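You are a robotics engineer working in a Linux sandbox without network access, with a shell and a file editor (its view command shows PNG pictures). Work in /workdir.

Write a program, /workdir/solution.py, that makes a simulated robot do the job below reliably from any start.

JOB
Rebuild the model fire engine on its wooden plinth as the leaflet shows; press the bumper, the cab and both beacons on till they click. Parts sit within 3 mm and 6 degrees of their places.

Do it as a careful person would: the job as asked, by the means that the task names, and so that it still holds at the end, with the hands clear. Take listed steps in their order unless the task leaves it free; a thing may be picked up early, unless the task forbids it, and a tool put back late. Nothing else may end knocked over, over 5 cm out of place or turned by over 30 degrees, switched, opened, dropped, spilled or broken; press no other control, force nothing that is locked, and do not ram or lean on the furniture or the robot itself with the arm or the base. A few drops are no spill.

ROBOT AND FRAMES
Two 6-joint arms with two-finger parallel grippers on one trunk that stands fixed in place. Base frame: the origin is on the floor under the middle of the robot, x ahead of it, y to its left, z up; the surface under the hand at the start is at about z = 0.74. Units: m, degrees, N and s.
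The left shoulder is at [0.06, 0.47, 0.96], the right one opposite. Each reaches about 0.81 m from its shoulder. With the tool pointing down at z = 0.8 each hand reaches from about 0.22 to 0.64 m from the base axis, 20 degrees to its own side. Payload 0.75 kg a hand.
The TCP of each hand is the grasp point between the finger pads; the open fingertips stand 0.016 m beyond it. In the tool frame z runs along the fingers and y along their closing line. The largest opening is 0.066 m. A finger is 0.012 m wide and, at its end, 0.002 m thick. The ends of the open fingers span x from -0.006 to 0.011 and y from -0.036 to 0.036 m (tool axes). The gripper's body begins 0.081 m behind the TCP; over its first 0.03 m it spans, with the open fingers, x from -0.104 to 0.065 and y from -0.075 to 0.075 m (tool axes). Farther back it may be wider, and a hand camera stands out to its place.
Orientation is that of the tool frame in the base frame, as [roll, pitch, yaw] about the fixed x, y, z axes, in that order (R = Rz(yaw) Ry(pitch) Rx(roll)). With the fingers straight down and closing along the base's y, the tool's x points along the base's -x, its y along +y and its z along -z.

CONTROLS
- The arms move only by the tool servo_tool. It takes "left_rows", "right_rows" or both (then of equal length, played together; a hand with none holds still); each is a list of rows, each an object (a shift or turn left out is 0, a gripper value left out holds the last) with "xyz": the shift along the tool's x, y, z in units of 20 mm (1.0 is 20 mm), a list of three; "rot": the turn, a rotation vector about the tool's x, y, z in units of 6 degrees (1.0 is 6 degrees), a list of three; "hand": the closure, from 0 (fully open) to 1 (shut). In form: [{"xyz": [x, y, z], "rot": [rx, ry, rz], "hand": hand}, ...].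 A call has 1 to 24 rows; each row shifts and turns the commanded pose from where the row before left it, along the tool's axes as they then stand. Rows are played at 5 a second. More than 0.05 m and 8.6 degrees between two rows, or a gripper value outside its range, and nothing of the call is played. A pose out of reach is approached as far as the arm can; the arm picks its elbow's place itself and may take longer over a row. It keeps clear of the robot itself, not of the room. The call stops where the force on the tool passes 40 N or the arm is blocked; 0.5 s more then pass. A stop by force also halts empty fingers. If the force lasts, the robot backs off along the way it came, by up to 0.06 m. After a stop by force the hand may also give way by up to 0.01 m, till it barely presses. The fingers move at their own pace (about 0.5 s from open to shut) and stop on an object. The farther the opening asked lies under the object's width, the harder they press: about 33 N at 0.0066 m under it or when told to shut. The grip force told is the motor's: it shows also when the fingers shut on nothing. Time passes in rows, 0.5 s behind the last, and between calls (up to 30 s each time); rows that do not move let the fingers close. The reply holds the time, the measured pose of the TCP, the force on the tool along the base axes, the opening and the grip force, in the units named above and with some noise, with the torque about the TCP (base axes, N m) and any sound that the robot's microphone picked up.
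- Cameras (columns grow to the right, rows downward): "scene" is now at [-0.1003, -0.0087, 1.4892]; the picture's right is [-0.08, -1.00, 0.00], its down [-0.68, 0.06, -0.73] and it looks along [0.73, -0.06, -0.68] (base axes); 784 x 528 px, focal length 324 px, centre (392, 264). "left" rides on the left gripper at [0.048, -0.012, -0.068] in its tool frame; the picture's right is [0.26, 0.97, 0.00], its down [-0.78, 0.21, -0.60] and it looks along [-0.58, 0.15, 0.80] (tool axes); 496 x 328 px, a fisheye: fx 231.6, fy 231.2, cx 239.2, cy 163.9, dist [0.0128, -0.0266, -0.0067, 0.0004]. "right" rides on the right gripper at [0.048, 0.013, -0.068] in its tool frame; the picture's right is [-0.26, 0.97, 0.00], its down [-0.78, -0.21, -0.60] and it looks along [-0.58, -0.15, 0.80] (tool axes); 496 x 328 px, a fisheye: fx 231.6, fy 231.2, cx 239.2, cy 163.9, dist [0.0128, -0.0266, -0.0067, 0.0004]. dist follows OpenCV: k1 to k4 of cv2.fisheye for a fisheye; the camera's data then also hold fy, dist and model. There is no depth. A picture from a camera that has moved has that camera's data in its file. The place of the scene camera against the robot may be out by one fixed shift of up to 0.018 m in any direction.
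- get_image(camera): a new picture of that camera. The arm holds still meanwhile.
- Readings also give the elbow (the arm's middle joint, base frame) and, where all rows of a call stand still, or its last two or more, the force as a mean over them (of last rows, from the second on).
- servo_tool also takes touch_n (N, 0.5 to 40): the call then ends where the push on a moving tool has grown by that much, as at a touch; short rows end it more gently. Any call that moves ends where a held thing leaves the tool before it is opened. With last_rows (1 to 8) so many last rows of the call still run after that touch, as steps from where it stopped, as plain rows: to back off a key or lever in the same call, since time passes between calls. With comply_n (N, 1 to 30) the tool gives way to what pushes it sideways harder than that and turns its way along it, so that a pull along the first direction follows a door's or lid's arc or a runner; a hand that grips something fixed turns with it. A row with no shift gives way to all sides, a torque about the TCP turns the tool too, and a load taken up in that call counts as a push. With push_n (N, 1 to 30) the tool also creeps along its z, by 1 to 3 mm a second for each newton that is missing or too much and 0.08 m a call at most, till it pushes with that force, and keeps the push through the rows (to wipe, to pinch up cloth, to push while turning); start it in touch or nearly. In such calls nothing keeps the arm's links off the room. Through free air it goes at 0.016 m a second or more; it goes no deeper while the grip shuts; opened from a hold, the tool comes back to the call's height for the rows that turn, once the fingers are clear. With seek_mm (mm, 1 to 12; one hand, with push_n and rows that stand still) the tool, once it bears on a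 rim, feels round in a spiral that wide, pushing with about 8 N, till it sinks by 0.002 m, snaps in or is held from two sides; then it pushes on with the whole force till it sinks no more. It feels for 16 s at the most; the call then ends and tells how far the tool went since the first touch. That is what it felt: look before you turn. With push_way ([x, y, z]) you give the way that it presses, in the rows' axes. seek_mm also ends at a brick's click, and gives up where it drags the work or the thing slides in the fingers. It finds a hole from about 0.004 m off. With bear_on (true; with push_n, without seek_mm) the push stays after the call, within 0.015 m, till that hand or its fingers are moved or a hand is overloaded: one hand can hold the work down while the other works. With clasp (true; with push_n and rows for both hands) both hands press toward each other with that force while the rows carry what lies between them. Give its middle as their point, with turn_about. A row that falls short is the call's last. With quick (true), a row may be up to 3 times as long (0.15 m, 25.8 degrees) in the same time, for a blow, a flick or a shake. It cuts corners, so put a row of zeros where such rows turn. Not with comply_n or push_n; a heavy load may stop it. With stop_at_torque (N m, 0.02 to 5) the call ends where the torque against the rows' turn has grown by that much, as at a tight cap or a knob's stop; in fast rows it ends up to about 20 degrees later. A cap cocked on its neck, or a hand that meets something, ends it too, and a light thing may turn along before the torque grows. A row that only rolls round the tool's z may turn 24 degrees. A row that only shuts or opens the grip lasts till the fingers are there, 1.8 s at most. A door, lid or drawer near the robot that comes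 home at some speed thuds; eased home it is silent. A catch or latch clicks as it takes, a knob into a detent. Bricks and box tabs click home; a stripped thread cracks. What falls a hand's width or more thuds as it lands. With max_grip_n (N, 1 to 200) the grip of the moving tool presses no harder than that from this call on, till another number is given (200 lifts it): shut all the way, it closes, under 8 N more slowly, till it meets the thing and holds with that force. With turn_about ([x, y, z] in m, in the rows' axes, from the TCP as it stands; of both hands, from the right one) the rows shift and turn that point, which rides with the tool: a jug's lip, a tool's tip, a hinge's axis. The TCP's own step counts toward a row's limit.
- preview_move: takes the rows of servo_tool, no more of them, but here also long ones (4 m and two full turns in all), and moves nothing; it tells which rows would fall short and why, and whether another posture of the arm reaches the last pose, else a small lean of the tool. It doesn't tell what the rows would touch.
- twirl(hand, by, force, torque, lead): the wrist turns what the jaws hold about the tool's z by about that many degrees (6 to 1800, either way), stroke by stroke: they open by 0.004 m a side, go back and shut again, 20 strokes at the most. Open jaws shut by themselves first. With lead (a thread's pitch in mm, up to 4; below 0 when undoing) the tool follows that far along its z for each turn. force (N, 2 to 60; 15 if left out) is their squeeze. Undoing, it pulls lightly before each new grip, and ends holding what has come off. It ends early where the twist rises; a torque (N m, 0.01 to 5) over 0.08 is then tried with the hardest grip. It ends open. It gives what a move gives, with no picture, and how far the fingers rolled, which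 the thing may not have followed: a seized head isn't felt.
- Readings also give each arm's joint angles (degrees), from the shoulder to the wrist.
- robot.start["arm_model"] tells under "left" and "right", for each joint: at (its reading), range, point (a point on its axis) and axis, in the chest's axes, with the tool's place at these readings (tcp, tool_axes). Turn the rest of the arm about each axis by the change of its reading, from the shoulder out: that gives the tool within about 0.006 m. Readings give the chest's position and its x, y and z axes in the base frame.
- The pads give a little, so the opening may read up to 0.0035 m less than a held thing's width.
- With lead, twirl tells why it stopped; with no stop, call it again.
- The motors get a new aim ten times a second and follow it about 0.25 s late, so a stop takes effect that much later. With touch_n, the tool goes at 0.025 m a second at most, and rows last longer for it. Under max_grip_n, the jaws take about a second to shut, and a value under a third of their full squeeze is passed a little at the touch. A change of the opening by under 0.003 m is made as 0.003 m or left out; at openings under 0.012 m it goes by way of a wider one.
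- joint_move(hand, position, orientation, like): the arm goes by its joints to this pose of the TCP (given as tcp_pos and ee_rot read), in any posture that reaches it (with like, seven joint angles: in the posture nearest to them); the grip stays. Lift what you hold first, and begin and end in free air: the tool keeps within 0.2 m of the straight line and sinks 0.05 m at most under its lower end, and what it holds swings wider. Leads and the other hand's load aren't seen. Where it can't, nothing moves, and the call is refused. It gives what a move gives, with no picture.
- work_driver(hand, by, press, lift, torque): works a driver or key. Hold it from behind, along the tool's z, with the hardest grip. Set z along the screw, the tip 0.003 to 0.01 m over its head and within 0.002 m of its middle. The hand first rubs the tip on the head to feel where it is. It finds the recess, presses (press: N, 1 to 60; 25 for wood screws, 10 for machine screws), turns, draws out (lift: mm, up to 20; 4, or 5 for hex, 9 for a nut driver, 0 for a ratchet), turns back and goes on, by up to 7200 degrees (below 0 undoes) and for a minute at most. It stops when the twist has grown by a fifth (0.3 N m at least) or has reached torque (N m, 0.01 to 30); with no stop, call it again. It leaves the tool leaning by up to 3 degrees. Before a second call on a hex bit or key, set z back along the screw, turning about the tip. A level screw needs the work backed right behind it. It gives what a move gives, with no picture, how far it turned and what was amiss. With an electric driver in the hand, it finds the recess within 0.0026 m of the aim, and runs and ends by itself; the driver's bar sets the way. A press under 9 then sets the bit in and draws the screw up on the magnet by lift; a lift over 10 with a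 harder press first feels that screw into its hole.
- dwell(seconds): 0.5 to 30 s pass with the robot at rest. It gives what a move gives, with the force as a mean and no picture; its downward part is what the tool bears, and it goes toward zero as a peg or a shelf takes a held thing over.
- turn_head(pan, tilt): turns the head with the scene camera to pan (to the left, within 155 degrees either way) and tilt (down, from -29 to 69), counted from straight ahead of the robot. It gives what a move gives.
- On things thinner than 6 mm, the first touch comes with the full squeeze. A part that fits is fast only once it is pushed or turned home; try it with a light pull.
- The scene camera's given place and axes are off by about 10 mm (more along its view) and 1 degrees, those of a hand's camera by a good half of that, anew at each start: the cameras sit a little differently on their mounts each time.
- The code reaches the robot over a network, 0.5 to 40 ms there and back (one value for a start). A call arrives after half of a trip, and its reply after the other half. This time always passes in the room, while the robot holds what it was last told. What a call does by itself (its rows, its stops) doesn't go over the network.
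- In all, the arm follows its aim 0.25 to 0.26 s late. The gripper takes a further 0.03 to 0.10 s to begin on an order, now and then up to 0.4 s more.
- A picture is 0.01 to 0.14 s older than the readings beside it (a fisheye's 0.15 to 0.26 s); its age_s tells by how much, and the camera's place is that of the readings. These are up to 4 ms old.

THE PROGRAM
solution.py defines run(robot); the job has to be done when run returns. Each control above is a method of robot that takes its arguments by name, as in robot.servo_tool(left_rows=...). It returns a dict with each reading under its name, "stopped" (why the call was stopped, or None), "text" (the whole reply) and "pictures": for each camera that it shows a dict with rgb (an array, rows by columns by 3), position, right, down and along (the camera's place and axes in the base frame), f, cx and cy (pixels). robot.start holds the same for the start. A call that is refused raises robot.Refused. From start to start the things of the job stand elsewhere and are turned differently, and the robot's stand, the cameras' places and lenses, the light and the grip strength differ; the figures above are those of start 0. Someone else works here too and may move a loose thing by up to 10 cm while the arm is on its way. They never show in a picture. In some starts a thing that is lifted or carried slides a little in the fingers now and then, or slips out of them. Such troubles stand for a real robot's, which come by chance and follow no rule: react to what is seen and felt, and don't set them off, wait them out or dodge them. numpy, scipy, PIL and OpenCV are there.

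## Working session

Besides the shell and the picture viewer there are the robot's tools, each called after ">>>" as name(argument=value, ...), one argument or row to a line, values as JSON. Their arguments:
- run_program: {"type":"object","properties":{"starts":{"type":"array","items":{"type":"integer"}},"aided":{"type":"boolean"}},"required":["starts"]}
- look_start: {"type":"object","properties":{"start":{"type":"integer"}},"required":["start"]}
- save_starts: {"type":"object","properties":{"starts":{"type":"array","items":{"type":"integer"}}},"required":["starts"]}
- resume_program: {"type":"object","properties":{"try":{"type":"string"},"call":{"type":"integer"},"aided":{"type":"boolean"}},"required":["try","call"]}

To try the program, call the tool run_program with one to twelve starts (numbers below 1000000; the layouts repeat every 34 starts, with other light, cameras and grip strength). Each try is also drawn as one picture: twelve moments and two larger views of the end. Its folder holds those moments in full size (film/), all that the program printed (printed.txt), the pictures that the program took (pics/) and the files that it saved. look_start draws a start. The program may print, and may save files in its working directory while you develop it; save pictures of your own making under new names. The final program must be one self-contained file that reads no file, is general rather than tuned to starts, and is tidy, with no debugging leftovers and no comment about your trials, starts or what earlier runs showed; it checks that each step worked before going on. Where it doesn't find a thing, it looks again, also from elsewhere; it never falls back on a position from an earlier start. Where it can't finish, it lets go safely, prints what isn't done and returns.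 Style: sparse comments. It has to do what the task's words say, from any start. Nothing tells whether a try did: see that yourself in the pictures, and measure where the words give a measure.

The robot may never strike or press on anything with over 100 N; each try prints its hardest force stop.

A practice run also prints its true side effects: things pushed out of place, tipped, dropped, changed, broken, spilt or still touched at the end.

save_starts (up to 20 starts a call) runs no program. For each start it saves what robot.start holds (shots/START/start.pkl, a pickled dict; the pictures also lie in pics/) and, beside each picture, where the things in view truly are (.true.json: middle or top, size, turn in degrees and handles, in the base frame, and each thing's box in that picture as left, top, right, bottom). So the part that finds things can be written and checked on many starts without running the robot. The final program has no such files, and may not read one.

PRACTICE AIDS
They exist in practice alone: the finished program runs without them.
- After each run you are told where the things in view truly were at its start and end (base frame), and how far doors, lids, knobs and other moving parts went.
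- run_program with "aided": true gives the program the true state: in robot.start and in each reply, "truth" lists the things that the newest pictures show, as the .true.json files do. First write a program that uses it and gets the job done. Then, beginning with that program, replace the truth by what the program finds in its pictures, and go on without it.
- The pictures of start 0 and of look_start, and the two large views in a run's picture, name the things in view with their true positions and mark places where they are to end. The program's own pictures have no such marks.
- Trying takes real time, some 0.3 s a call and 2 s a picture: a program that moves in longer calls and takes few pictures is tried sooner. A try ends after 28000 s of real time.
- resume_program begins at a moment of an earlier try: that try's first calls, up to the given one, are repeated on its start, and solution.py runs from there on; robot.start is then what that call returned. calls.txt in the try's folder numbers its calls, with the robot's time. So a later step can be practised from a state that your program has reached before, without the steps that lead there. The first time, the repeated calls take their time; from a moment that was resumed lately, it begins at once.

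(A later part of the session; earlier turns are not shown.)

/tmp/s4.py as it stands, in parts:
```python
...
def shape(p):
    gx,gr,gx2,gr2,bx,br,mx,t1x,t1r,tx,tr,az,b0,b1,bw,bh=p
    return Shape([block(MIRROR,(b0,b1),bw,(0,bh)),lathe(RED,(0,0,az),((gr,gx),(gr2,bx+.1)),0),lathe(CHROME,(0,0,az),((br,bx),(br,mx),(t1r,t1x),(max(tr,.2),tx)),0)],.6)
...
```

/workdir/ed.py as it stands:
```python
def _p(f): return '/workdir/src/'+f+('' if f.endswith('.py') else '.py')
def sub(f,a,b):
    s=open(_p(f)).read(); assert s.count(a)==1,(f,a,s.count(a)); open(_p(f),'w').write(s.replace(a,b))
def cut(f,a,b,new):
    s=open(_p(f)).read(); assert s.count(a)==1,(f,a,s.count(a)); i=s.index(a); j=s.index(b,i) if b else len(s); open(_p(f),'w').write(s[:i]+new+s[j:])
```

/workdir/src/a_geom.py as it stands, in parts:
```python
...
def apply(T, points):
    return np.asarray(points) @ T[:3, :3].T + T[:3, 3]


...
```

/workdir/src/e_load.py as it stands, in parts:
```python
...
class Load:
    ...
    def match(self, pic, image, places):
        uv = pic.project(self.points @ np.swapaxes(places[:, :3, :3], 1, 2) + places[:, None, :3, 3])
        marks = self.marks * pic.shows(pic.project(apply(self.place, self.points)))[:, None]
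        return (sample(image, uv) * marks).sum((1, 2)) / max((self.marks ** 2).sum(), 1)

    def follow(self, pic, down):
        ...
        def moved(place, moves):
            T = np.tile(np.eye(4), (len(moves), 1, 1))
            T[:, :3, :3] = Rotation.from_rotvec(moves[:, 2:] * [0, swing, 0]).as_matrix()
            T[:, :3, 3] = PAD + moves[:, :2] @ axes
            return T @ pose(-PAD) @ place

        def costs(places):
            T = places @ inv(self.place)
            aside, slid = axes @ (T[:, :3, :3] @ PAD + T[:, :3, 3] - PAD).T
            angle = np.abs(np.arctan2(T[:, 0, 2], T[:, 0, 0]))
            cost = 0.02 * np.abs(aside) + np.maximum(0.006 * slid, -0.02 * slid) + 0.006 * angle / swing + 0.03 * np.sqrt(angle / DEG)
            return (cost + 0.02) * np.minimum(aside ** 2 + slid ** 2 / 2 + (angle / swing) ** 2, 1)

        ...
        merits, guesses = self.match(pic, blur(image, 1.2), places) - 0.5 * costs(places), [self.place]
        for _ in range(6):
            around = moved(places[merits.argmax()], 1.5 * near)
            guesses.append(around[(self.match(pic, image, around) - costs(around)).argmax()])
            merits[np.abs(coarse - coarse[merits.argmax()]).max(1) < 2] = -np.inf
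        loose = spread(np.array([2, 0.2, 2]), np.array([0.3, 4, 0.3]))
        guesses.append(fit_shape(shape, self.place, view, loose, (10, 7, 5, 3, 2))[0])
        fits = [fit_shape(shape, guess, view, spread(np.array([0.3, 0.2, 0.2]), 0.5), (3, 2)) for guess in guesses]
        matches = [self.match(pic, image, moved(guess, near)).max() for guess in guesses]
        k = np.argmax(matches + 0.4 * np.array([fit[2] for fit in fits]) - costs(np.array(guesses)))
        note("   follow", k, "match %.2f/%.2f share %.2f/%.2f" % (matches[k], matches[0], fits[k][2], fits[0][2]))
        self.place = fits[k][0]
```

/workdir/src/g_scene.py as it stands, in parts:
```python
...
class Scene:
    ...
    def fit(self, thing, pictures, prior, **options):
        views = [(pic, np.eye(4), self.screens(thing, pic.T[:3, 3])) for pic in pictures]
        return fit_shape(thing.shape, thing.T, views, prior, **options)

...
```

```bash
cd /workdir && cat src/k_look.py src/i_plan.py
```

```text
# Looking round

# Views of the left half of the table: the spot looked at, the distance, the heading and the tilt.
SURVEY = [(-120, 370, 215, 0, 10), (40, 400, 215, 20, 15), (250, 400, 230, 0, 42), (270, 270, 240, -20, 45),
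          (130, 300, 200, -30, 25), (90, 90, 260, -45, 25), (-60, 10, 230, -70, 35), (-110, 170, 200, -100, 10),
          (20, 210, 200, -60, 15), (-20, 300, 190, -40, 30)]
TALLEST = 62.0


class Bench:
    """The two arms and what they have seen."""

    def __init__(self, robot):
        self.robot, self.scene = robot, Scene()
        self.arms = [Arm(robot, side, pose(), self.scene) for side in ("left", "right")]
        self.built, self.clues, self.examined = {}, [], []

    @property
    def loose(self):
        placed = [*self.built.values(), *(arm.load.thing for arm in self.arms if arm.load)]
        return [thing for thing in self.scene.things if thing.kind and thing not in placed]

    def lose(self, thing, near):
        self.scene.things.remove(thing)
        self.clues.append(np.r_[near[:2], 0])

    def look(self, arm, but=None):
        """A new picture. Parts that it shows to have left their places are forgotten."""
        pic = arm.appraise(arm.look())
        for thing in self.loose:
            if thing is not but and thing.gone(pic):
                note("   GONE", thing.kind.name, thing.centre, pic.n)
                self.lose(thing, thing.centre)
        return pic

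    def note_strays(self, pic, near):
        """Takes anything unknown on the board near this spot for a clue, once."""
        for cells in blobs([self.scene.unexplained(pic)]):
            cells = cells[cells[:, 2] > 0]
            if len(cells) > 40 and np.linalg.norm(cells - near, axis=1).min() < 110 and all(
                    np.linalg.norm(cells - spot, axis=1).min() > 10 for spot in self.examined):
                note("   STRAY", cells.mean(0), len(cells), pic.n)
                self.examined.append(cells[len(cells) // 2])
                self.clues.append(self.examined[-1])

    def get_bearings(self):
        """Takes the arms out of the head's view, and finds the board and what stands round it."""
        for arm in self.arms:
            arm.jump(inverse(arm.shoulder, raised(arm.reading, max(1000 - arm.reading[2, 3], 5)))[0])
            count = int(np.linalg.norm(offset(forward(arm.shoulder, arm.home), arm.reading)[:3]) / 30) + 2
            arm.parked = arm.play(np.linspace(arm.q, arm.home, count) - sag(arm.home))
        for pan, tilt in ((-4, 52), (10, 45), (-20, 45), (0, 62)):
            self.robot.turn_head(pan=pan, tilt=tilt)
            self.robot.dwell(seconds=0.5)
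            self.overview = Picture(self.robot.get_image(camera="scene")["pictures"]["scene"])
            board = find_board(self.overview)
            if board is not None:
                break
        else:
            raise Defeat("the work board isn't in sight")
        for arm in self.arms:
            arm.cal = Calibration(arm.shoulder, arm.mount, inv(board))
        self.overview.T = inv(fit_board(self.overview, board)) @ self.overview.told
        self.easel, self.scene.midline = Thing(EASEL, find_easel(self.overview)), inv(board)[1, 3]
        self.scene.things += [self.easel, Thing(WALL, pose()), Thing(FOOT, inv(board))]

    def park(self, but=None):
        for arm in self.arms:
            if arm is not but and not arm.parked:
                arm.travel(arm.tool_at(arm.home))
                arm.parked = True

    def survey(self):
        """Pictures of the whole table. They also tell how each arm truly stands and where its fingers are."""
        everything, self.scene.floor = [], TALLEST
        for arm in self.arms:
            self.park(but=arm)
            arm.grip(OPEN)
            pictures = []
            for x, y, distance, heading, tilt in SURVEY:
                _, tool = arm.vantage(np.array([x, arm.outward * y, 0]), distance, lambda headings, tilts: (
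                    wrap(headings - arm.outward * heading * DEG) / 0.5) ** 2 + ((tilts - tilt * DEG) / 0.2) ** 2)
                if tool is not None and arm.route(arm.tool, tool):
                    arm.travel(tool)
                    pictures.append(arm.look())
            if arm.cal.sightings < 3:
                raise Defeat("the %s camera can't make out the board" % arm.side)
            arm.grip(20)
            arm.fit_fingers(pictures[-4:] + [arm.look()])
            arm.grip(OPEN)
            pictures = [pic for pic in pictures if pic.sure or pic.sightings >= 3]
            for pic in pictures:
                arm.mask_fingers(pic)
            arm.appraise(*pictures)
            everything += pictures
        self.scene.floor = TABLE
        prior = spread(np.array([15, 15, 0.1]), np.array([0.1, 0.1, 4]))
        self.easel.T = self.scene.fit(self.easel, everything + [self.overview], prior, reaches=(9, 7, 5, 3, 2))[0]
        return everything

    def view(self, target, distance, tilt, earlier=(), floor=TABLE, across=(0, 0, 0)):
        """A new picture of the target, across this direction and unlike the earlier ones; None if no hand gets there."""
        def wish(headings, tilts):
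            sight = np.c_[np.cos(headings) * np.sin(tilts), np.sin(headings) * np.sin(tilts), -np.cos(tilts)]
            return ((tilts - tilt * DEG) / 0.25) ** 2 + 12 * (sight @ across) ** 2 + sum(
                4 * np.exp(4 * (sight @ unit(target - pic.T[:3, 3]) - 1)) for pic in earlier)

        self.scene.floor = floor
        try:
            ways = [(*arm.vantage(target, distance, wish), arm) for arm in self.arms]
            _, tool, arm = min(ways, key=lambda way: way[0] + 2 * way[2].parked + 5 * bool(way[2].load))
            if tool is None:
                return None
            self.park(but=arm)
            arm.travel(tool)
        except Trouble:
            return None
        finally:
            self.scene.floor = TABLE
        return self.look(arm)

    def find(self, kinds, pictures=()):
        """Looks round, first where the clues lead, till a part of each of these kinds is made out beyond doubt."""
        looked = [spot for i, spot in enumerate(self.clues) if all(np.linalg.norm(spot - other) > 80 for other in self.clues[:i])]
        pictures = [*pictures, *filter(None, [self.view(spot, 220, 15, floor=TALLEST) for spot in looked])]

        def weights(xy):
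            def round_about(spot, radius):
                return np.exp(-((xy - spot[:2]) ** 2).sum(-1) / radius ** 2)

            weight = np.where((xy[..., 0] < 340) & (np.abs(xy[..., 1]) < 480), 1.0, 0.1)
            weight *= 0.02 + sum(round_about(spot, 140) for spot in self.clues)
            return weight * np.prod([1 - 0.9 * round_about(spot, 50) for spot in looked], 0)

        def sights(thing, distance=200, central=0.95):
            return [pic for pic in pictures if np.linalg.norm(pic.T[:3, 3] - thing.centre) < distance
                    and pic.shows(pic.project(thing.centre)) and pic.T[:3, 2] @ unit(thing.centre - pic.T[:3, 3]) > central]

        for turns_left in range(24, -1, -1):
            found = self.scene.detect(kinds, pictures)
            # A part that was moved between the pictures shows only in the latest ones.
            if not found and len(pictures) > 4 and (found := self.scene.detect(kinds, pictures[-4:], 1.1)):
                pictures = pictures[-4:]
            doubtful = [thing for thing in found if len(sights(thing)) < 3 * thing.doubtful + (thing.lead < 0.08)
                        or len(sights(thing, 350, 0.7)) < 3]
            missing, sure = self.scene.missing(kinds), set(self.scene.things) - set(doubtful)
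            note("find", len(pictures), "missing", [k.name for k in missing], [(t.kind.name, t.centre.round(), round(t.merit, 2), round(t.lead, 2)) for t in doubtful])
            if not turns_left or not missing and not doubtful:
                break
            views = [self.view(thing.centre, max(125, thing.shape.radius + 70), 42, sights(thing), across=thing.length)
                     for thing in sorted(doubtful, key=lambda thing: thing.centre[1])]
            if missing:
                target = self.scene.unseen(pictures, weights)
                earlier = [pic for pic in pictures if pic.shows(pic.project(target))][-2:]
                views.append(self.view(target, 200, 15, earlier, TALLEST))
                looked.append(target)
                note("   looked at", target)
            elif not any(views):
                break
            pictures = pictures[-34:] if sure <= set(self.scene.things) else []
            pictures += filter(None, views)
            self.scene.things = [thing for thing in self.scene.things if thing not in doubtful]
        self.clues = []


# Choosing hands, grasps and places to regrip

DETOUR = 5.0


class Plan:
    """One transfer: the part is taken at 'spin' of its pose and set down at 'goal', its seat or a spot on the mat."""

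    def __init__(self, cost, arm, grasp, width, opening, spin=np.eye(4), goal=None, final=False):
        self.cost, self.arm, self.grasp, self.width, self.opening = cost, arm, grasp, width, opening
        self.spin, self.goal, self.final = spin, goal, final


def backed(tool, by):
    """The tool drawn up and off what lies between its fingers."""
    return pose(tool[:3, 3] + by * unit(UP - tool[2, 1] * tool[:3, 1]), tool[:3, :3])


def hold_strains(arm, tools):
    steep = (tools[..., 2, 2] < -0.5) & (np.abs(tools[..., 2, 1]) < 0.5)
    strains = np.full(steep.shape, np.inf)
    if steep.any():
        tools = tools[steep]
        glance = np.arccos(0.58 * tools[:, 2, 0] - 0.81 * tools[:, 2, 2]) / DEG
        strains[steep] = ((arm.strain(tools) + arm.strain(tools + pose(UP * 35) - np.eye(4))) / 2
                          + (np.maximum(glance - 50, 0) / 20) ** 2)
    return strains


def crowding(scene, thing, T, grasp, opening, least):
    """A cost for how near the hand comes to other things on its way down to this grasp."""
    tool, gap = T @ grasp, np.inf
    for dz in (0, 10, 24, 50):
        hand = backed(tool, dz)
        gap = min(gap, scene.hand_gap(hand, opening, [thing], 5) - min(dz / 10, 2))
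        if gap < least or dz < 20 and min(gap_between(BODY, hand, thing.shape, T, 8) - 4, *(
                gap_between(FINGER, F, thing.shape, T, 8) for F in finger_poses(hand, opening))) < min(least, 0.8):
            return np.inf
    return 0.3 * max(3 - gap, 0) ** 2


def best_opening(scene, thing, T, grasp, width, margin=None):
    """The cost of the room that the hand has at this grasp, and how wide to open. Setting down needs only a margin."""
    found = (np.inf, OPEN)
    if scene.gap(BODY, T @ grasp, [thing], 5) < 4 + min(margin or 0, 0):
        return found
    for penalty, opening, least in [(0, width + 5, margin)] if margin else [
            (0, max(width + 16, 32), 1.2), (0.7, width + 8, 1.0), (2, width + 5, 0.4)]:
        if penalty < found[0] and opening < OPEN + 8:
            opening = min(opening, OPEN)
            found = min(found, (penalty + crowding(scene, thing, T, grasp, opening, least), opening))
    return found


def cheapest(costs, check, effort):
    """The index with the least cost once check(index) has added its (cost, opening), that cost and that opening."""
    costs, openings = costs.copy(), {}
    while len(openings) < effort and costs.min() < np.inf:
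        index = np.unravel_index(costs.argmin(), costs.shape)
        if index in openings:
            return index, costs[index], openings[index]
        extra, openings[index] = check(*index)
        costs[index] += extra
    return None


def free_spots(scene, thing, count):
    """Places on the mat with room around them, well apart."""
    spots = np.array([(x, y, 5) for x in range(-120, 121, 20) for y in range(-380, 381, 20)], float)
    room = (BOARD + 25 - np.abs(spots[:, :2])).min(1)
    for other in scene.things[1:]:
        if other is not thing:
            room = np.minimum(room, other.shape.distance(apply(inv(other.T), spots), 80))
    chosen = []
    for k in range(count):
        chosen.append(spots[(room - k % 2 * 0.4 * np.abs(spots[:, 1] - scene.midline)).argmax()])
        room = np.where(np.linalg.norm(spots - chosen[-1], axis=1) < 200 / count ** 0.5, -1e3, room)
    return chosen


def waypoints(scene, thing, count):
    """Poses in which a part may be set down on the mat to be taken anew."""
    kind, shape, poses = thing.kind, thing.shape, []
    for spot, R in itertools.product(free_spots(scene, thing, count), kind.rests):
        if R[2, 2] > 0.9 or thing.T[2, 2] < 0.7 and R[2, 2] > -0.7:
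            for yaw in np.arange(0, 360 / (len(kind.spins) if R[2, 2] > 0.9 else 1), 20) * DEG:
                T = pose([*spot[:2], np.abs(R[2]) @ shape.size / 2], rz(yaw) @ R) @ pose(-shape.middle)
                if (np.abs(apply(T, shape.corners)[:, :2]) < BOARD).all():
                    poses.append(T)
    return poses


def reachable_seat(arms, scene, thing, seat):
    """The seat, tipped toward the robot if no hand can hold the part there upright."""
    kind = thing.kind
    for tip in (0, 4, 8, 12):
        T = nudge(seat, np.array([0, 0, 0.2 * tip, 0, -tip * DEG, 0]))
        costs = np.array([hold_strains(arm, (T @ kind.spins)[:, None] @ kind.grasps) for arm in arms])
        if cheapest(costs, lambda a, s, g: best_opening(scene, thing, T @ kind.spins[s], kind.grasps[g], kind.widths[g], 0.2), 300):
            return T
    return None


def unwanted(arms, grasps, T, shunned):
    """A cost for grasps that are like those that have failed on this part."""
    costs = np.zeros((len(arms), len(grasps)))
    for arm, tool in shunned:
        costs[arms.index(arm)] += 3.0 * (np.abs(T @ grasps - tool)[:, :3, :3].max((1, 2)) < 0.3)
    return costs


def plan_fetch(arms, scene, thing, shunned=()):
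    """A slanted hold on a part that no hand can take squarely, or None."""
    grasps, widths, costs = thing.kind.slanted(thing.T[2, :3])
    costs = costs + unwanted(arms, grasps, thing.T, shunned) + [hold_strains(arm, thing.T @ grasps) for arm in arms]
    found = cheapest(costs, lambda a, g: best_opening(scene, thing, thing.T, grasps[g], widths[g]), 12000)
    if found:
        (a, g), cost, opening = found
        return Plan(cost, arms[a], grasps[g], widths[g], opening)


def plan_tipping(arm, scene):
    """Where to lean a part that is held wrong side up, so that it falls on a gripped face when let go; or None."""
    load, shape, poses, costs = arm.load, arm.load.thing.shape, [], []
    level = resting(shape, load.origin)[:3, :3]
    face = np.eye(3)[np.abs(load.place[1, :3]).argmax()]
    brink = np.arctan2(load.width, np.abs(level[2]) @ shape.size) / DEG
    for spot, side, lean, yaw in itertools.product(free_spots(scene, load.thing, 12), [-1] if face[2] else [-1, 1],
                                                   (40, 46, 52, 56, 60), np.arange(0, 360, 20) * DEG):
        R = rz(yaw) @ turn(np.cross(UP, level @ face * side) * lean * DEG) @ level
        T = pose([*spot[:2], 0], R) @ pose(-shape.middle)
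        corners = apply(T, shape.corners)
        if lean > brink + 4 and (np.abs(corners[:, :2]) < BOARD - 10).all():
            poses.append(raised(T, -corners[:, 2].min()))
            costs.append(max(brink + 16 - lean, 0) / 2)

    def check(i):
        free = (scene.hand_gap(poses[i] @ inv(load.place), load.width + 5, [load.thing]) > -2
                and scene.gap(shape, raised(poses[i], 1), [load.thing, scene.board], 8) > 7)
        return 0 if free else np.inf, OPEN

    found = poses and cheapest(arm.strain(np.array(poses) @ inv(load.place), 0.3) + costs, check, 1500)
    return Plan(found[1], arm, inv(load.place), load.width, OPEN, goal=poses[found[0][0]]) if found else None


def touches(spot):
    """Tool poses from all round whose closed fingertips touch this spot, and the point of the tool that does."""
    ways = [rz(toward) @ ry(np.pi - lean) @ rz(spin) for toward in np.arange(-80, 81, 20) * DEG
            for lean in np.arange(0, 50, 6) * DEG for spin in np.arange(0, 360, 15) * DEG]
    tips = np.array([(3.9 - np.clip(50 * R[2, 0], -5, 5), -np.clip(50 * R[2, 1], -1.5, 1.5), 16) for R in ways])
    return np.array([pose(spot, R) @ pose(-tip) for R, tip in zip(ways, tips)]), tips


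def touch_strains(arm, tools):
    return arm.strain(tools, 2) + arm.strain(tools + pose(UP * 25) - np.eye(4), 2)


def plan_transfer(arms, scene, thing, seat, shunned=(), holder=None, direct=True, spots=6):
    """The first transfer of the easiest way to bring a part to its seat, or None.

    Every hold starts with its strain as its cost, and is checked for room only when the best way uses it.
    """
    kind, stops = thing.kind, [thing.T, seat] + waypoints(scene, thing, spots)
    grasps, widths, ranks, openings = kind.grasps, kind.widths, kind.ranks, {}
    if thing.T[2, 2] < 0.7:
        grasps, widths, ranks = np.r_[grasps, grasps @ pose((0, 0, -3.5))], np.r_[widths, widths], np.r_[ranks, ranks + 2]
    if holder:
        grasps, widths, ranks = np.r_[grasps, [inv(holder.load.place)]], np.r_[widths, holder.load.width], np.r_[ranks, 0]
    costs = np.array([[hold_strains(arm, (T @ kind.spins)[:, None] @ grasps) for arm in arms] for T in stops])
    costs[1] += 0.5 * costs[1] + 0.5 * ranks
    costs[0] += 0.3 * ranks + np.stack([unwanted(arms, grasps, thing.T @ spin, shunned) for spin in kind.spins], 1)
    costs[2:] *= 0.6
    if holder:
        hold = (0, arms.index(holder), 0, len(grasps) - 1)
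        costs[0], costs[hold], openings[hold] = np.inf, 0, OPEN
    lying = np.array([40 if T[2, 2] < 0.7 else 80 if holder else np.inf for T in stops[2:]])
    best = costs.min(2)
    while len(openings) < 900:
        first, second = ((best[end] + best[1:]).reshape(len(stops) - 1, -1) for end in (0, 1))
        total = first.min(1) + np.r_[0 if direct else np.inf, np.minimum(second[1:].min(1), lying) + DETOUR]
        k = int(total.argmin())
        if total[k] == np.inf:
            break
        (a, g), (b, h) = (divmod(int(leg[k].argmin()), len(grasps)) for leg in (first, second))
        holds = [(0, a, g), (k + 1, a, g)] + [(1, b, h), (k + 1, b, h)] * bool(k and second[k].min() < np.inf)
        holds = [(stop, i, int(costs[stop, i, :, j].argmin()), j) for stop, i, j in holds]
        unchecked = sorted(hold for hold in holds if hold not in openings)
        if not unchecked:
            return Plan(total[k], arms[a], grasps[g], widths[g], openings[holds[0]],
                        kind.spins[holds[0][2]], stops[k + 1] @ kind.spins[holds[1][2]], k == 0)
        stop, _, spin, g = hold = unchecked[0]
        T = stops[stop] @ kind.spins[spin]
        if stop > 1 and scene.gap(thing.shape, T, [thing, scene.board], 8) < 7:
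            costs[stop] = np.inf
        else:
            margins = (-3, -0.5) if holder and g == len(grasps) - 1 else (None, 0.2)
            extra, openings[hold] = best_opening(scene, thing, T, grasps[g], widths[g], margins[stop == 1])
            costs[hold] += extra
        best[stop] = costs[stop].min(1)
    return plan_transfer(arms, scene, thing, seat, shunned, holder, direct, 24) if spots < 24 and best[0].min() < np.inf else None
```

```bash
cd /workdir && cat h1.py; cat /tmp/h2.py; cat mk.sh
```

```text
# replay in-hand tracking offline: h1.py glob...   prints cases where old or new error is large
from dev import *
import re
N={'bumper':'front bumper','panel':'headlight panel','siren':'siren','bell':'brass bell','interior':'cab interior','cab':'fire engine cab','beacon':'amber beacon','cradle':'boom cradle','cover':'engine cover','ladder':'yellow ladder','locker':'tool locker','turret':'boom turret','main boom':'main boom','basket boom':'basket boom','basket':'rescue basket'}
E=[]
for f in sorted(sum((glob.glob('runs/%s*/notes.txt'%a) for a in sys.argv[1:]),[])):
    r=Run(f.split('/')[1]); txt=open(f).read(); load=None
    for m in re.finditer(r'held (\d+) .* (\S+)\n|in hand (\d+) (\S+ \S+ \S+ \S+ \S+ \S+) .*TRUTH \[([^\]]*)\]',txt):
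        n=int(m[1] or m[3]); x=r.shots[n]; pic=r.pic(n); tool=pic.T@inv(x['mount'])
        if m[1]:
            nx=r.shots.get(n+1); load=None
            if not nx or not nx['load']: continue
            k=KINDS[nx['load'][0]]; sc=scene_at(r,n,[k.name]); th=Thing(k.shape,tool@nx['load'][1],k); sc.things.append(th); s=float(m[2]); s0=s
            if s<.7: s=sc.refit(th,[pic],spread(np.array([0.7, 0.7, 0.2]), np.array([0.5, 0.5, 1])),(4,3,2))
            load=Load(th,inv(tool)@th.T,10,pic.seen_from(x['mount'])); tag='held %.2f>%.2f'%(s0,s)
        elif load and x['load']:
            sc=scene_at(r,n,[k.name]); sc.things.append(th); th.T=tool@load.place
            load.follow(pic.seen_from(x['mount'],pic.free&~sc.hidden(th,pic)),-tool[2,:3]); th.T=tool@load.place
            d=np.array(m[4].split(),float); old=tool@nudge(x['load'][1],np.r_[d[:3],d[3:]*DEG]); e0=np.array(m[5].split(),float)
            e1=e0+apply(old,k.shape.middle)-th.centre; E.append((np.linalg.norm(e0[:2]),np.linalg.norm(e1[:2]),abs(e0[2]),abs(e1[2])))
            if np.linalg.norm(e0)>12: E.pop()
            elif np.linalg.norm(e1-e0)>1.3 or np.linalg.norm(e1)>3: print(f[5:-10],n,k.name,tag,e0,e1.round(1),flush=True)
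E=np.array(E); print(len(E),np.percentile(E,[50,90,99],axis=0))
src=open('/workdir/h1.py').read()
src=src.replace("E=[]\n","E=[]\nimport dev\nLAST=[]\ndev.note=lambda *a: LAST.append(a)\n",1)
src=src.replace("elif np.linalg.norm(e1-e0)>1.3 or np.linalg.norm(e1)>3: print(","elif np.linalg.norm(apply(load.place-before,k.shape.middle))>1.5: print(apply(load.place-before,k.shape.middle).round(1),LAST[-1][1:],").replace("load.follow(","before=load.place; load.follow(")
exec(src)
#!/bin/bash
cd /workdir
if [ $# = 0 ]; then cat src/[a-w]_*.py | grep -v '^ *note(' > solution.py; else cat src/[a-w]_*.py $(for f in "$@"; do echo src/$f.py; done) > solution.py; fi
python3 -m py_compile solution.py
```

```bash
cd /workdir && cat > /tmp/e1.py <<'EOF'
from ed import *
sub('e_load','''        matches = [self.match(pic, image, moved(guess, near)).max() for guess in guesses]
        k = np.argmax(matches + 0.4 * np.array([fit[2] for fit in fits]) - costs(np.array(guesses)))
''','''        matches = np.array([self.match(pic, image, moved(guess, near)).max() for guess in guesses])
        far = np.array([np.linalg.norm(apply(guess - self.place, shape.middle)) > 2 for guess in guesses])
        k = np.argmax(matches + 0.4 * np.array([fit[2] for fit in fits]) - costs(np.array(guesses)) - far * (matches < 0.4))
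''')
EOF
./py /tmp/e1.py; (./py h1.py 031 021 > /tmp/o1.txt 2>&1 &) ; ./py h1.py 022 023 > /tmp/o2.txt 2>&1; sleep 20; cat /tmp/o1.txt /tmp/o2.txt
```

```text
021_start109 48 panel held 0.37>0.71 [-0.8 -0.8  2.5] [-3.5 -1.2  2.5]
021_start109 49 panel held 0.37>0.71 [-0.8 -0.4  2.3] [-3.4 -0.8  2.3]
021_start109 110 cradle held 0.83>0.83 [-3.2  0.1 -0.3] [-3.2  0.1 -0.3]
021_start111 62 bell held 0.58>0.64 [ 0.5 -0.2 -2.6] [ 0.1 -0.5  1.6]
021_start111 133 main boom held 0.68>0.70 [ 0.2  1.1 -3. ] [ 0.2  1.  -1.1]
021_start111 134 main boom held 0.68>0.70 [-0.1  0.8 -2.1] [-0.1  0.8  0.2]
021_start111 135 main boom held 0.68>0.70 [-0.6  1.1 -2.5] [-0.6  1.1 -0.9]
021_start114 59 siren held 0.21>0.25 [-0.  -0.4  3. ] [ 0.1 -0.5  3. ]
031_start129 51 panel held 0.86>0.86 [-0.6 -0.9  0.2] [-0.6 -0.5 -1.1]
031_start129 52 panel held 0.86>0.86 [-0.5 -0.7 -0.2] [-0.5 -0.1 -1.9]
031_start129 89 cab held 0.75>0.75 [-0.5 -6.  -0.4] [-0.5 -0.3 -0.7]
031_start129 90 cab held 0.75>0.75 [-0.5 -5.6  0.8] [-0.7  0.  -0.2]
031_start129 91 cab held 0.75>0.75 [ 0.7 -5.5 -0.1] [ 0.4 -0.6 -1.2]
031_start129 92 cab held 0.75>0.75 [ 0.4 -5.1  0.1] [ 0.1 -0.2 -1.1]
031_start129 93 cab held 0.75>0.75 [-0.1 -4.6  0.6] [-0.3  0.2 -1.1]
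031_start129 94 cab held 0.75>0.75 [ 0.1 -5.4  0.6] [-0.1 -0.6 -1.2]
031_start129 95 cab held 0.75>0.75 [-0.2 -4.7  0.8] [-0.4  0.1 -0.8]
031_start129 96 cab held 0.75>0.75 [ 0.4 -4.4  0.9] [ 0.2 -0.  -0.7]
031_start129 97 cab held 0.75>0.75 [ 0.6 -4.6  1. ] [ 0.4 -0.3 -0.7]
031_start129 98 cab held 0.75>0.75 [ 0.8 -4.2  0.9] [ 0.6  0.  -0.8]
031_start129 99 cab held 0.75>0.75 [-0. -5.  1.] [-0.2 -0.5 -0.3]
031_start130 149 beacon held 0.01>0.59 [ 0.6 -2.5  0.2] [-0.7 -0.2 -0.2]
031_start130 150 beacon held 0.01>0.59 [ 1.5 -2.6  0.5] [ 0.2 -0.2  0. ]
031_start130 151 beacon held 0.01>0.59 [ 1.6 -2.3 -0.5] [ 0.3  0.  -1. ]
031_start130 152 beacon held 0.01>0.59 [ 1.6 -2.9  0.2] [ 0.2 -0.4 -0.3]
031_start130 153 beacon held 0.01>0.59 [ 1.1 -2.8 -0.1] [-0.2 -0.4 -0.6]
031_start131 70 siren held 0.30>0.61 [ 0.8 -0.3  0.6] [-1.1 -0.5  0.5]
031_start131 71 siren held 0.30>0.61 [ 1.4 -0.8  1.3] [-0.5 -1.   1.2]
031_start132 50 panel held 0.66>0.67 [-0.6 -0.5 -2.6] [-0.6 -1.   1.8]
031_start133 79 beacon held 0.15>0.69 [-0.1 -0.2 -0.5] [-0.8  0.3  0.6]
031_start133 130 basket boom held 0.77>0.77 [ 0.1  0.2 -3. ] [ 0.1  0.  -1.6]
031_start133 131 basket boom held 0.77>0.77 [-0.1  0.2 -2.8] [-0.1  0.  -1.4]
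356 [[0.61 0.6  0.5  0.48]
 [1.28 1.11 1.3  1.23]
 [5.24 2.22 2.69 2.47]]
022_start102 77 cab held 0.67>0.71 [-0.4 -0.5  0.7] [-0.3  0.3 -0.5]
022_start107 47 bumper held 0.32>0.32 [ 8.7 -1.9  8. ] [ 8.7 -1.9  8. ]
022_start107 89 bell held 0.24>0.65 [ 2.1 -1.9  0.4] [1.1 0.7 0.5]
022_start107 125 beacon held 0.08>0.58 [-0.3 -0.8  0.4] [-1.2 -1.3  1.3]
022_start107 203 main boom held 0.86>0.86 [ 1.  -2.8  0.7] [ 1.  -2.8  0.7]
023_start123 74 bell held 0.30>0.72 [ 3.   0.8 -1.4] [ 0.8  0.3 -1.1]
023_start123 75 bell held 0.30>0.72 [ 2.1  0.6 -1.2] [-0.2  0.1 -0.9]
023_start123 76 bell held 0.30>0.72 [ 2.4  0.  -0.7] [ 0.2 -0.5 -0.5]
023_start123 77 bell held 0.30>0.72 [ 2.8  0.2 -0. ] [ 0.7 -0.2 -0.5]
023_start123 78 bell held 0.30>0.72 [ 2.9  0.3 -0.4] [ 0.9 -0.1 -1.2]
023_start123 151 basket boom held 0.65>0.65 [ 0.1 -0.  -3.1] [ 0.1  0.  -3.1]
023_start124 62 bell held 0.88>0.88 [-1.7 -0.2 -0.9] [0.1 0.3 0.3]
023_start124 63 bell held 0.88>0.88 [-1.1 -0.2 -1.3] [ 0.7  0.3 -0.1]
023_start124 64 bell held 0.88>0.88 [-1.6 -0.3 -0.7] [0.2 0.2 0.5]
023_start124 65 bell held 0.88>0.88 [-1.7 -0.7  8.8] [ 0.1 -0.2  0.6]
023_start128 109 ladder held 0.48>0.49 [ 0.5 -0.5 -3.5] [ 0.6 -0.5 -3.1]
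380 [[0.58 0.59 0.4  0.49]
 [1.46 1.28 1.4  1.38]
 [2.85 2.42 3.02 2.76]]
```

```bash
cd /workdir && ./mk.sh x_log
```

```text
(no output)
```

>>> run_program(
  starts=[135,142,144,146,154,161],
  aided=true,
)

```text
start 135: the program ran to its end; ended at 1670 s after 1466 calls; force stops 0; side effects: none; picture: runs/032_start135/film.png
truly, at the start (base frame, m): fire engine chassis middle [0.511, -0.047, 0.784], turned -90.0 degrees; headlight panel middle [0.53, 0.32, 0.757], turned 90.0 degrees; brass bell middle [0.478, 0.173, 0.756], turned 70.0 degrees; siren middle [0.591, 0.122, 0.758], turned 108.0 degrees; cab interior middle [0.368, 0.254, 0.765], turned 125.0 degrees; engine cover middle [0.384, 0.171, 0.761], turned -139.0 degrees; tool locker middle [0.543, -0.371, 0.755], turned -111.0 degrees; yellow ladder middle [0.516, -0.294, 0.755], turned 0.0 degrees; boom cradle middle [0.375, -0.357, 0.767], turned 53.0 degrees; boom turret middle [0.382, -0.26, 0.764], turned 82.0 degrees; main boom middle [0.386, 0.011, 0.758], turned -89.0 degrees; basket boom middle [0.331, -0.062, 0.754], turned -89.0 degrees; rescue basket middle [0.35, -0.459, 0.76], turned 61.0 degrees; front bumper middle [0.552, 0.265, 0.756], turned -73.0 degrees; fire engine cab middle [0.394, 0.415, 0.775], turned -6.0 degrees; amber beacon middle [0.47, 0.362, 0.755], turned -35.0 degrees
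truly, at the end (base frame, m): fire engine chassis middle [0.511, -0.047, 0.784], turned -90.0 degrees; headlight panel middle [0.51, 0.11, 0.8], turned -90.0 degrees; siren middle [0.48, 0.116, 0.8], turned -90.0 degrees; cab interior middle [0.51, 0.074, 0.801], turned -90.0 degrees; engine cover middle [0.511, 0.01, 0.809], turned 90.0 degrees; tool locker middle [0.484, -0.088, 0.819], turned 91.0 degrees; boom cradle middle [0.511, -0.021, 0.831], turned -89.0 degrees; boom turret middle [0.512, -0.177, 0.828], turned 90.0 degrees; main boom middle [0.511, -0.092, 0.848], turned -89.0 degrees; basket boom middle [0.512, -0.109, 0.858], turned -89.0 degrees; rescue basket middle [0.514, -0.209, 0.868], turned 91.0 degrees; front bumper middle [0.51, 0.117, 0.788], turned -90.0 degrees; fire engine cab middle [0.51, 0.065, 0.814], turned -90.0 degrees; amber beacon middle [0.494, 0.075, 0.845], turned -111.0 degrees; amber beacon middle [0.526, 0.075, 0.845], turned -82.0 degrees
built 16 calls 1466 pictures 165 troubles []

start 142: the program ran to its end; ended at 1581 s after 1294 calls; force stops 0; side effects: none; picture: runs/032_start142/film.png
truly, at the start (base frame, m): fire engine chassis middle [0.511, -0.047, 0.784], turned -90.0 degrees; headlight panel middle [0.711, 0.289, 0.749], turned -64.0 degrees; brass bell middle [0.573, 0.338, 0.756], turned 26.0 degrees; siren middle [0.507, 0.324, 0.758], turned -71.0 degrees; cab interior middle [0.42, 0.192, 0.765], turned -104.0 degrees; engine cover middle [0.315, 0.294, 0.761], turned 81.0 degrees; tool locker middle [0.624, -0.342, 0.753], turned 135.0 degrees; yellow ladder middle [0.509, -0.33, 0.755], turned 60.0 degrees; boom cradle middle [0.493, -0.463, 0.767], turned -11.0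 degrees; boom turret middle [0.333, -0.27, 0.764], turned -28.0 degrees; main boom middle [0.401, -0.052, 0.758], turned -88.0 degrees; basket boom middle [0.318, -0.097, 0.754], turned 95.0 degrees; rescue basket middle [0.362, -0.344, 0.76], turned 179.0 degrees; front bumper middle [0.561, 0.262, 0.756], turned -120.0 degrees; fire engine cab middle [0.427, 0.278, 0.778], turned -40.0 degrees; amber beacon middle [0.36, 0.161, 0.755], turned 121.0 degrees
truly, at the end (base frame, m): fire engine chassis middle [0.511, -0.047, 0.784], turned -90.0 degrees; headlight panel middle [0.511, 0.11, 0.8], turned -90.0 degrees; siren middle [0.481, 0.116, 0.8], turned -90.0 degrees; cab interior middle [0.511, 0.074, 0.801], turned -90.0 degrees; engine cover middle [0.511, 0.01, 0.809], turned 90.0 degrees; tool locker middle [0.483, -0.087, 0.819], turned -90.0 degrees; boom cradle middle [0.511, -0.021, 0.831], turned -90.0 degrees; boom turret middle [0.511, -0.177, 0.828], turned -90.0 degrees; main boom middle [0.511, -0.092, 0.848], turned -90.0 degrees; basket boom middle [0.511, -0.109, 0.858], turned -90.0 degrees; rescue basket middle [0.511, -0.21, 0.868], turned -90.0 degrees; front bumper middle [0.511, 0.117, 0.788], turned -90.0 degrees; fire engine cab middle [0.511, 0.065, 0.814], turned -90.0 degrees; amber beacon middle [0.495, 0.075, 0.845], turned 73.0 degrees; amber beacon middle [0.527, 0.075, 0.845], turned 11.0 degrees
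built 16 calls 1294 pictures 167 troubles [" ladder the ladder isn't where it was"]

start 144: the program ran to its end; ended at 1493 s after 1269 calls; force stops 0; side effects: none; picture: runs/032_start144/film.png
truly, at the start (base frame, m): fire engine chassis middle [0.505, -0.054, 0.784], turned -91.0 degrees; headlight panel middle [0.678, 0.242, 0.749], turned -12.0 degrees; brass bell middle [0.509, 0.285, 0.756], turned -63.0 degrees; siren middle [0.504, 0.247, 0.758], turned -115.0 degrees; cab interior middle [0.571, 0.396, 0.763], turned -92.0 degrees; engine cover middle [0.387, 0.396, 0.759], turned -130.0 degrees; tool locker middle [0.478, -0.31, 0.755], turned -9.0 degrees; yellow ladder middle [0.65, -0.392, 0.747], turned -162.0 degrees; boom cradle middle [0.309, -0.329, 0.767], turned 71.0 degrees; boom turret middle [0.459, -0.456, 0.764], turned -5.0 degrees; main boom middle [0.395, -0.058, 0.758], turned -88.0 degrees; basket boom middle [0.325, -0.067, 0.754], turned -90.0 degrees; rescue basket middle [0.355, -0.403, 0.76], turned 40.0 degrees; front bumper middle [0.575, 0.3, 0.756], turned 91.0 degrees; fire engine cab middle [0.438, 0.284, 0.778], turned 108.0 degrees; amber beacon middle [0.338, 0.215, 0.755], turned -151.0 degrees
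truly, at the end (base frame, m): fire engine chassis middle [0.505, -0.054, 0.784], turned -91.0 degrees; headlight panel middle [0.508, 0.103, 0.8], turned -91.0 degrees; siren middle [0.477, 0.109, 0.8], turned -92.0 degrees; cab interior middle [0.507, 0.067, 0.801], turned -91.0 degrees; engine cover middle [0.506, 0.003, 0.809], turned 90.0 degrees; tool locker middle [0.477, -0.093, 0.819], turned 89.0 degrees; boom cradle middle [0.505, -0.028, 0.831], turned -90.0 degrees; boom turret middle [0.504, -0.184, 0.828], turned -1.0 degrees; main boom middle [0.505, -0.099, 0.848], turned -91.0 degrees; basket boom middle [0.505, -0.116, 0.858], turned -91.0 degrees; rescue basket middle [0.504, -0.216, 0.868], turned 89.0 degrees; front bumper middle [0.508, 0.11, 0.788], turned -91.0 degrees; fire engine cab middle [0.507, 0.058, 0.814], turned -91.0 degrees; amber beacon middle [0.523, 0.068, 0.845], turned 54.0 degrees; amber beacon middle [0.491, 0.068, 0.845], turned 6.0 degrees
built 16 calls 1269 pictures 155 troubles []

start 146: the program ran to its end; ended at 1873 s after 1455 calls; force stops 0; side effects: none; picture: runs/032_start146/film.png
truly, at the start (base frame, m): fire engine chassis middle [0.461, -0.097, 0.784], turned -90.0 degrees; headlight panel middle [0.568, 0.27, 0.755], turned 93.0 degrees; brass bell middle [0.46, 0.176, 0.756], turned -31.0 degrees; siren middle [0.555, -0.064, 0.758], turned -91.0 degrees; cab interior middle [0.333, 0.226, 0.765], turned 89.0 degrees; engine cover middle [0.271, 0.146, 0.761], turned -15.0 degrees; tool locker middle [0.53, -0.481, 0.755], turned 55.0 degrees; yellow ladder middle [0.444, -0.392, 0.755], turned -88.0 degrees; boom cradle middle [0.357, -0.282, 0.767], turned 15.0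 degrees; boom turret middle [0.349, -0.532, 0.764], turned -152.0 degrees; main boom middle [0.351, -0.102, 0.758], turned -88.0 degrees; basket boom middle [0.281, -0.112, 0.754], turned -89.0 degrees; rescue basket middle [0.278, -0.482, 0.76], turned -172.0 degrees; front bumper middle [0.55, 0.201, 0.756], turned -155.0 degrees; fire engine cab middle [0.396, 0.319, 0.778], turned 162.0 degrees; amber beacon middle [0.262, -0.247, 0.755], turned 87.0 degrees
truly, at the end (base frame, m): fire engine chassis middle [0.461, -0.097, 0.784], turned -90.0 degrees; headlight panel middle [0.461, 0.06, 0.8], turned -90.0 degrees; brass bell middle [0.491, 0.066, 0.799], turned -116.0 degrees; siren middle [0.431, 0.065, 0.8], turned -90.0 degrees; cab interior middle [0.461, 0.024, 0.801], turned -90.0 degrees; engine cover middle [0.461, -0.04, 0.809], turned -90.0 degrees; tool locker middle [0.433, -0.137, 0.819], turned 90.0 degrees; yellow ladder middle [0.489, -0.138, 0.819], turned -90.0 degrees; boom cradle middle [0.461, -0.072, 0.831], turned -90.0 degrees; boom turret middle [0.461, -0.228, 0.828], turned -180.0 degrees; main boom middle [0.462, -0.143, 0.848], turned -90.0 degrees; basket boom middle [0.462, -0.16, 0.858], turned -90.0 degrees; rescue basket middle [0.462, -0.261, 0.868], turned -90.0 degrees; front bumper middle [0.461, 0.067, 0.788], turned -90.0 degrees; fire engine cab middle [0.461, 0.015, 0.814], turned -90.0 degrees; amber beacon middle [0.445, 0.025, 0.845], turned 159.0 degrees
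built 16 calls 1455 pictures 189 troubles []

start 154: the program ran to its end; ended at 1496 s after 1299 calls; force stops 0; side effects: none; picture: runs/032_start154/film.png
truly, at the start (base frame, m): fire engine chassis middle [0.49, -0.066, 0.784], turned -89.0 degrees; headlight panel middle [0.621, 0.234, 0.749], turned 25.0 degrees; brass bell middle [0.527, 0.259, 0.756], turned -149.0 degrees; siren middle [0.549, 0.298, 0.758], turned -23.0 degrees; cab interior middle [0.287, 0.248, 0.765], turned -125.0 degrees; engine cover middle [0.407, 0.217, 0.761], turned -32.0 degrees; tool locker middle [0.549, -0.384, 0.755], turned 104.0 degrees; yellow ladder middle [0.496, -0.385, 0.755], turned 102.0 degrees; boom cradle middle [0.353, -0.438, 0.767], turned -2.0 degrees; boom turret middle [0.357, -0.361, 0.764], turned 132.0 degrees; main boom middle [0.38, -0.072, 0.758], turned -87.0 degrees; basket boom middle [0.311, -0.083, 0.754], turned -88.0 degrees; rescue basket middle [0.483, -0.475, 0.76], turned 131.0 degrees; front bumper middle [0.501, 0.196, 0.756], turned -93.0 degrees; fire engine cab middle [0.38, 0.343, 0.778], turned -33.0 degrees; amber beacon middle [0.347, 0.175, 0.755], turned 139.0 degrees
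truly, at the end (base frame, m): fire engine chassis middle [0.491, -0.066, 0.784], turned -89.0 degrees; headlight panel middle [0.489, 0.092, 0.8], turned -89.0 degrees; brass bell middle [0.519, 0.097, 0.799], turned 148.0 degrees; siren middle [0.459, 0.097, 0.8], turned -89.0 degrees; cab interior middle [0.489, 0.056, 0.801], turned -89.0 degrees; engine cover middle [0.49, -0.009, 0.809], turned -89.0 degrees; tool locker middle [0.463, -0.106, 0.819], turned -89.0 degrees; yellow ladder middle [0.519, -0.105, 0.819], turned -89.0 degrees; boom cradle middle [0.49, -0.04, 0.831], turned -89.0 degrees; boom turret middle [0.492, -0.196, 0.828], turned 91.0 degrees; main boom middle [0.491, -0.111, 0.848], turned -89.0 degrees; basket boom middle [0.492, -0.128, 0.858], turned -89.0 degrees; rescue basket middle [0.493, -0.228, 0.868], turned -90.0 degrees; front bumper middle [0.489, 0.098, 0.788], turned -89.0 degrees; fire engine cab middle [0.49, 0.047, 0.814], turned -90.0 degrees; amber beacon middle [0.506, 0.056, 0.845], turned 3.0 degrees
built 16 calls 1299 pictures 152 troubles []

start 161: the program ran to its end; ended at 1616 s after 1417 calls; force stops 0; side effects: none; picture: runs/032_start161/film.png
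truly, at the start (base frame, m): fire engine chassis middle [0.504, -0.144, 0.784], turned -91.0 degrees; headlight panel middle [0.597, 0.2, 0.757], turned 133.0 degrees; brass bell middle [0.478, 0.171, 0.756], turned -22.0 degrees; siren middle [0.477, 0.075, 0.758], turned 154.0 degrees; cab interior middle [0.311, 0.139, 0.765], turned -46.0 degrees; engine cover middle [0.356, 0.065, 0.761], turned 34.0 degrees; tool locker middle [0.581, -0.483, 0.755], turned -22.0 degrees; yellow ladder middle [0.549, -0.395, 0.755], turned 14.0 degrees; boom cradle middle [0.392, -0.013, 0.767], turned 174.0 degrees; boom turret middle [0.439, -0.545, 0.764], turned -31.0 degrees; main boom middle [0.394, -0.147, 0.758], turned -89.0 degrees; basket boom middle [0.338, -0.143, 0.754], turned -100.0 degrees; rescue basket middle [0.33, -0.319, 0.76], turned 141.0 degrees; front bumper middle [0.596, 0.114, 0.756], turned -140.0 degrees; fire engine cab middle [0.503, 0.265, 0.778], turned 175.0 degrees; amber beacon middle [0.362, 0.285, 0.755], turned -67.0 degrees
truly, at the end (base frame, m): fire engine chassis middle [0.505, -0.145, 0.784], turned -91.0 degrees; headlight panel middle [0.508, 0.013, 0.8], turned -90.0 degrees; brass bell middle [0.538, 0.018, 0.799], turned -119.0 degrees; siren middle [0.478, 0.018, 0.8], turned -91.0 degrees; cab interior middle [0.507, -0.023, 0.801], turned -91.0 degrees; engine cover middle [0.506, -0.087, 0.809], turned 89.0 degrees; tool locker middle [0.476, -0.184, 0.819], turned 89.0 degrees; boom cradle middle [0.506, -0.118, 0.831], turned -91.0 degrees; boom turret middle [0.502, -0.275, 0.828], turned -1.0 degrees; main boom middle [0.504, -0.19, 0.848], turned -92.0 degrees; basket boom middle [0.503, -0.207, 0.858],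 turned -92.0 degrees; rescue basket middle [0.5, -0.307, 0.868], turned -91.0 degrees; front bumper middle [0.508, 0.019, 0.788], turned -91.0 degrees; fire engine cab middle [0.507, -0.032, 0.814], turned -91.0 degrees; amber beacon middle [0.491, -0.022, 0.845], turned 127.0 degrees; amber beacon middle [0.523, -0.023, 0.845], turned -172.0 degrees
built 16 calls 1417 pictures 161 troubles [" left beacon the beacon isn't where it was"]
```

```bash
cd /workdir && ./py fin.py 032 | cut -c1-260; ./py pk.py 032 | tail -20
```

```text
032_start135 16 snaps 5 maxerr 3.1 ['basket [-0.7  3.  -0.1] yaw 1 tilt 0']
032_start142 16 snaps 4 maxerr 207.9 ['right beacon [ -85.2 -167.1  -89.8] yaw 0 tilt 0']
032_start144 16 snaps 4 maxerr 2.0 []
032_start146 16 snaps 5 maxerr 2.1 []
032_start154 16 snaps 4 maxerr 1.5 []
032_start161 16 snaps 4 maxerr 357.3 ['right beacon [-303.7 -165.6  -89.8] yaw 0 tilt 0']
bumper           n  6 first ok  6 pecks [6] err med 0.58 p90 0.96 fail at []
headlight panel  n  6 first ok  5 pecks [6, 1, 1, 1] err med 0.48 p90 1.68 fail at [[1.0, -0.6]]
siren            n  6 first ok  6 pecks [6] err med 0.42 p90 1.13 fail at []
bell             n  6 first ok  5 pecks [6, 1] err med 0.52 p90 0.82 fail at [[0.0, 0.0]]
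interior         n  6 first ok  6 pecks [6] err med 0.76 p90 1.54 fail at []
cab              n  6 first ok  5 pecks [6, 1] err med 0.52 p90 1.74 fail at [[2.5, 1.0]]
left beacon      n  6 first ok  6 pecks [6] err med 0.67 p90 1.29 fail at []
right beacon     n  6 first ok  4 pecks [6, 2, 1] err med 0.30 p90 0.48 fail at [[0.1, 0.3], [0.1, 0.3]]
engine cover     n  6 first ok  6 pecks [6] err med 0.45 p90 0.95 fail at []
cradle           n  6 first ok  6 pecks [6] err med 0.45 p90 0.87 fail at []
ladder           n  6 first ok  6 pecks [6] err med 0.81 p90 0.92 fail at []
locker           n  6 first ok  6 pecks [6] err med 0.45 p90 1.16 fail at []
turret           n  6 first ok  6 pecks [6] err med 0.32 p90 0.62 fail at []
main boom        n  6 first ok  6 pecks [6] err med 0.34 p90 0.52 fail at []
basket boom      n  6 first ok  6 pecks [6] err med 0.74 p90 1.06 fail at []
basket           n  6 first ok  6 pecks [6] err med 0.46 p90 0.80 fail at []
[0.49 0.81 1.08 1.58]
```

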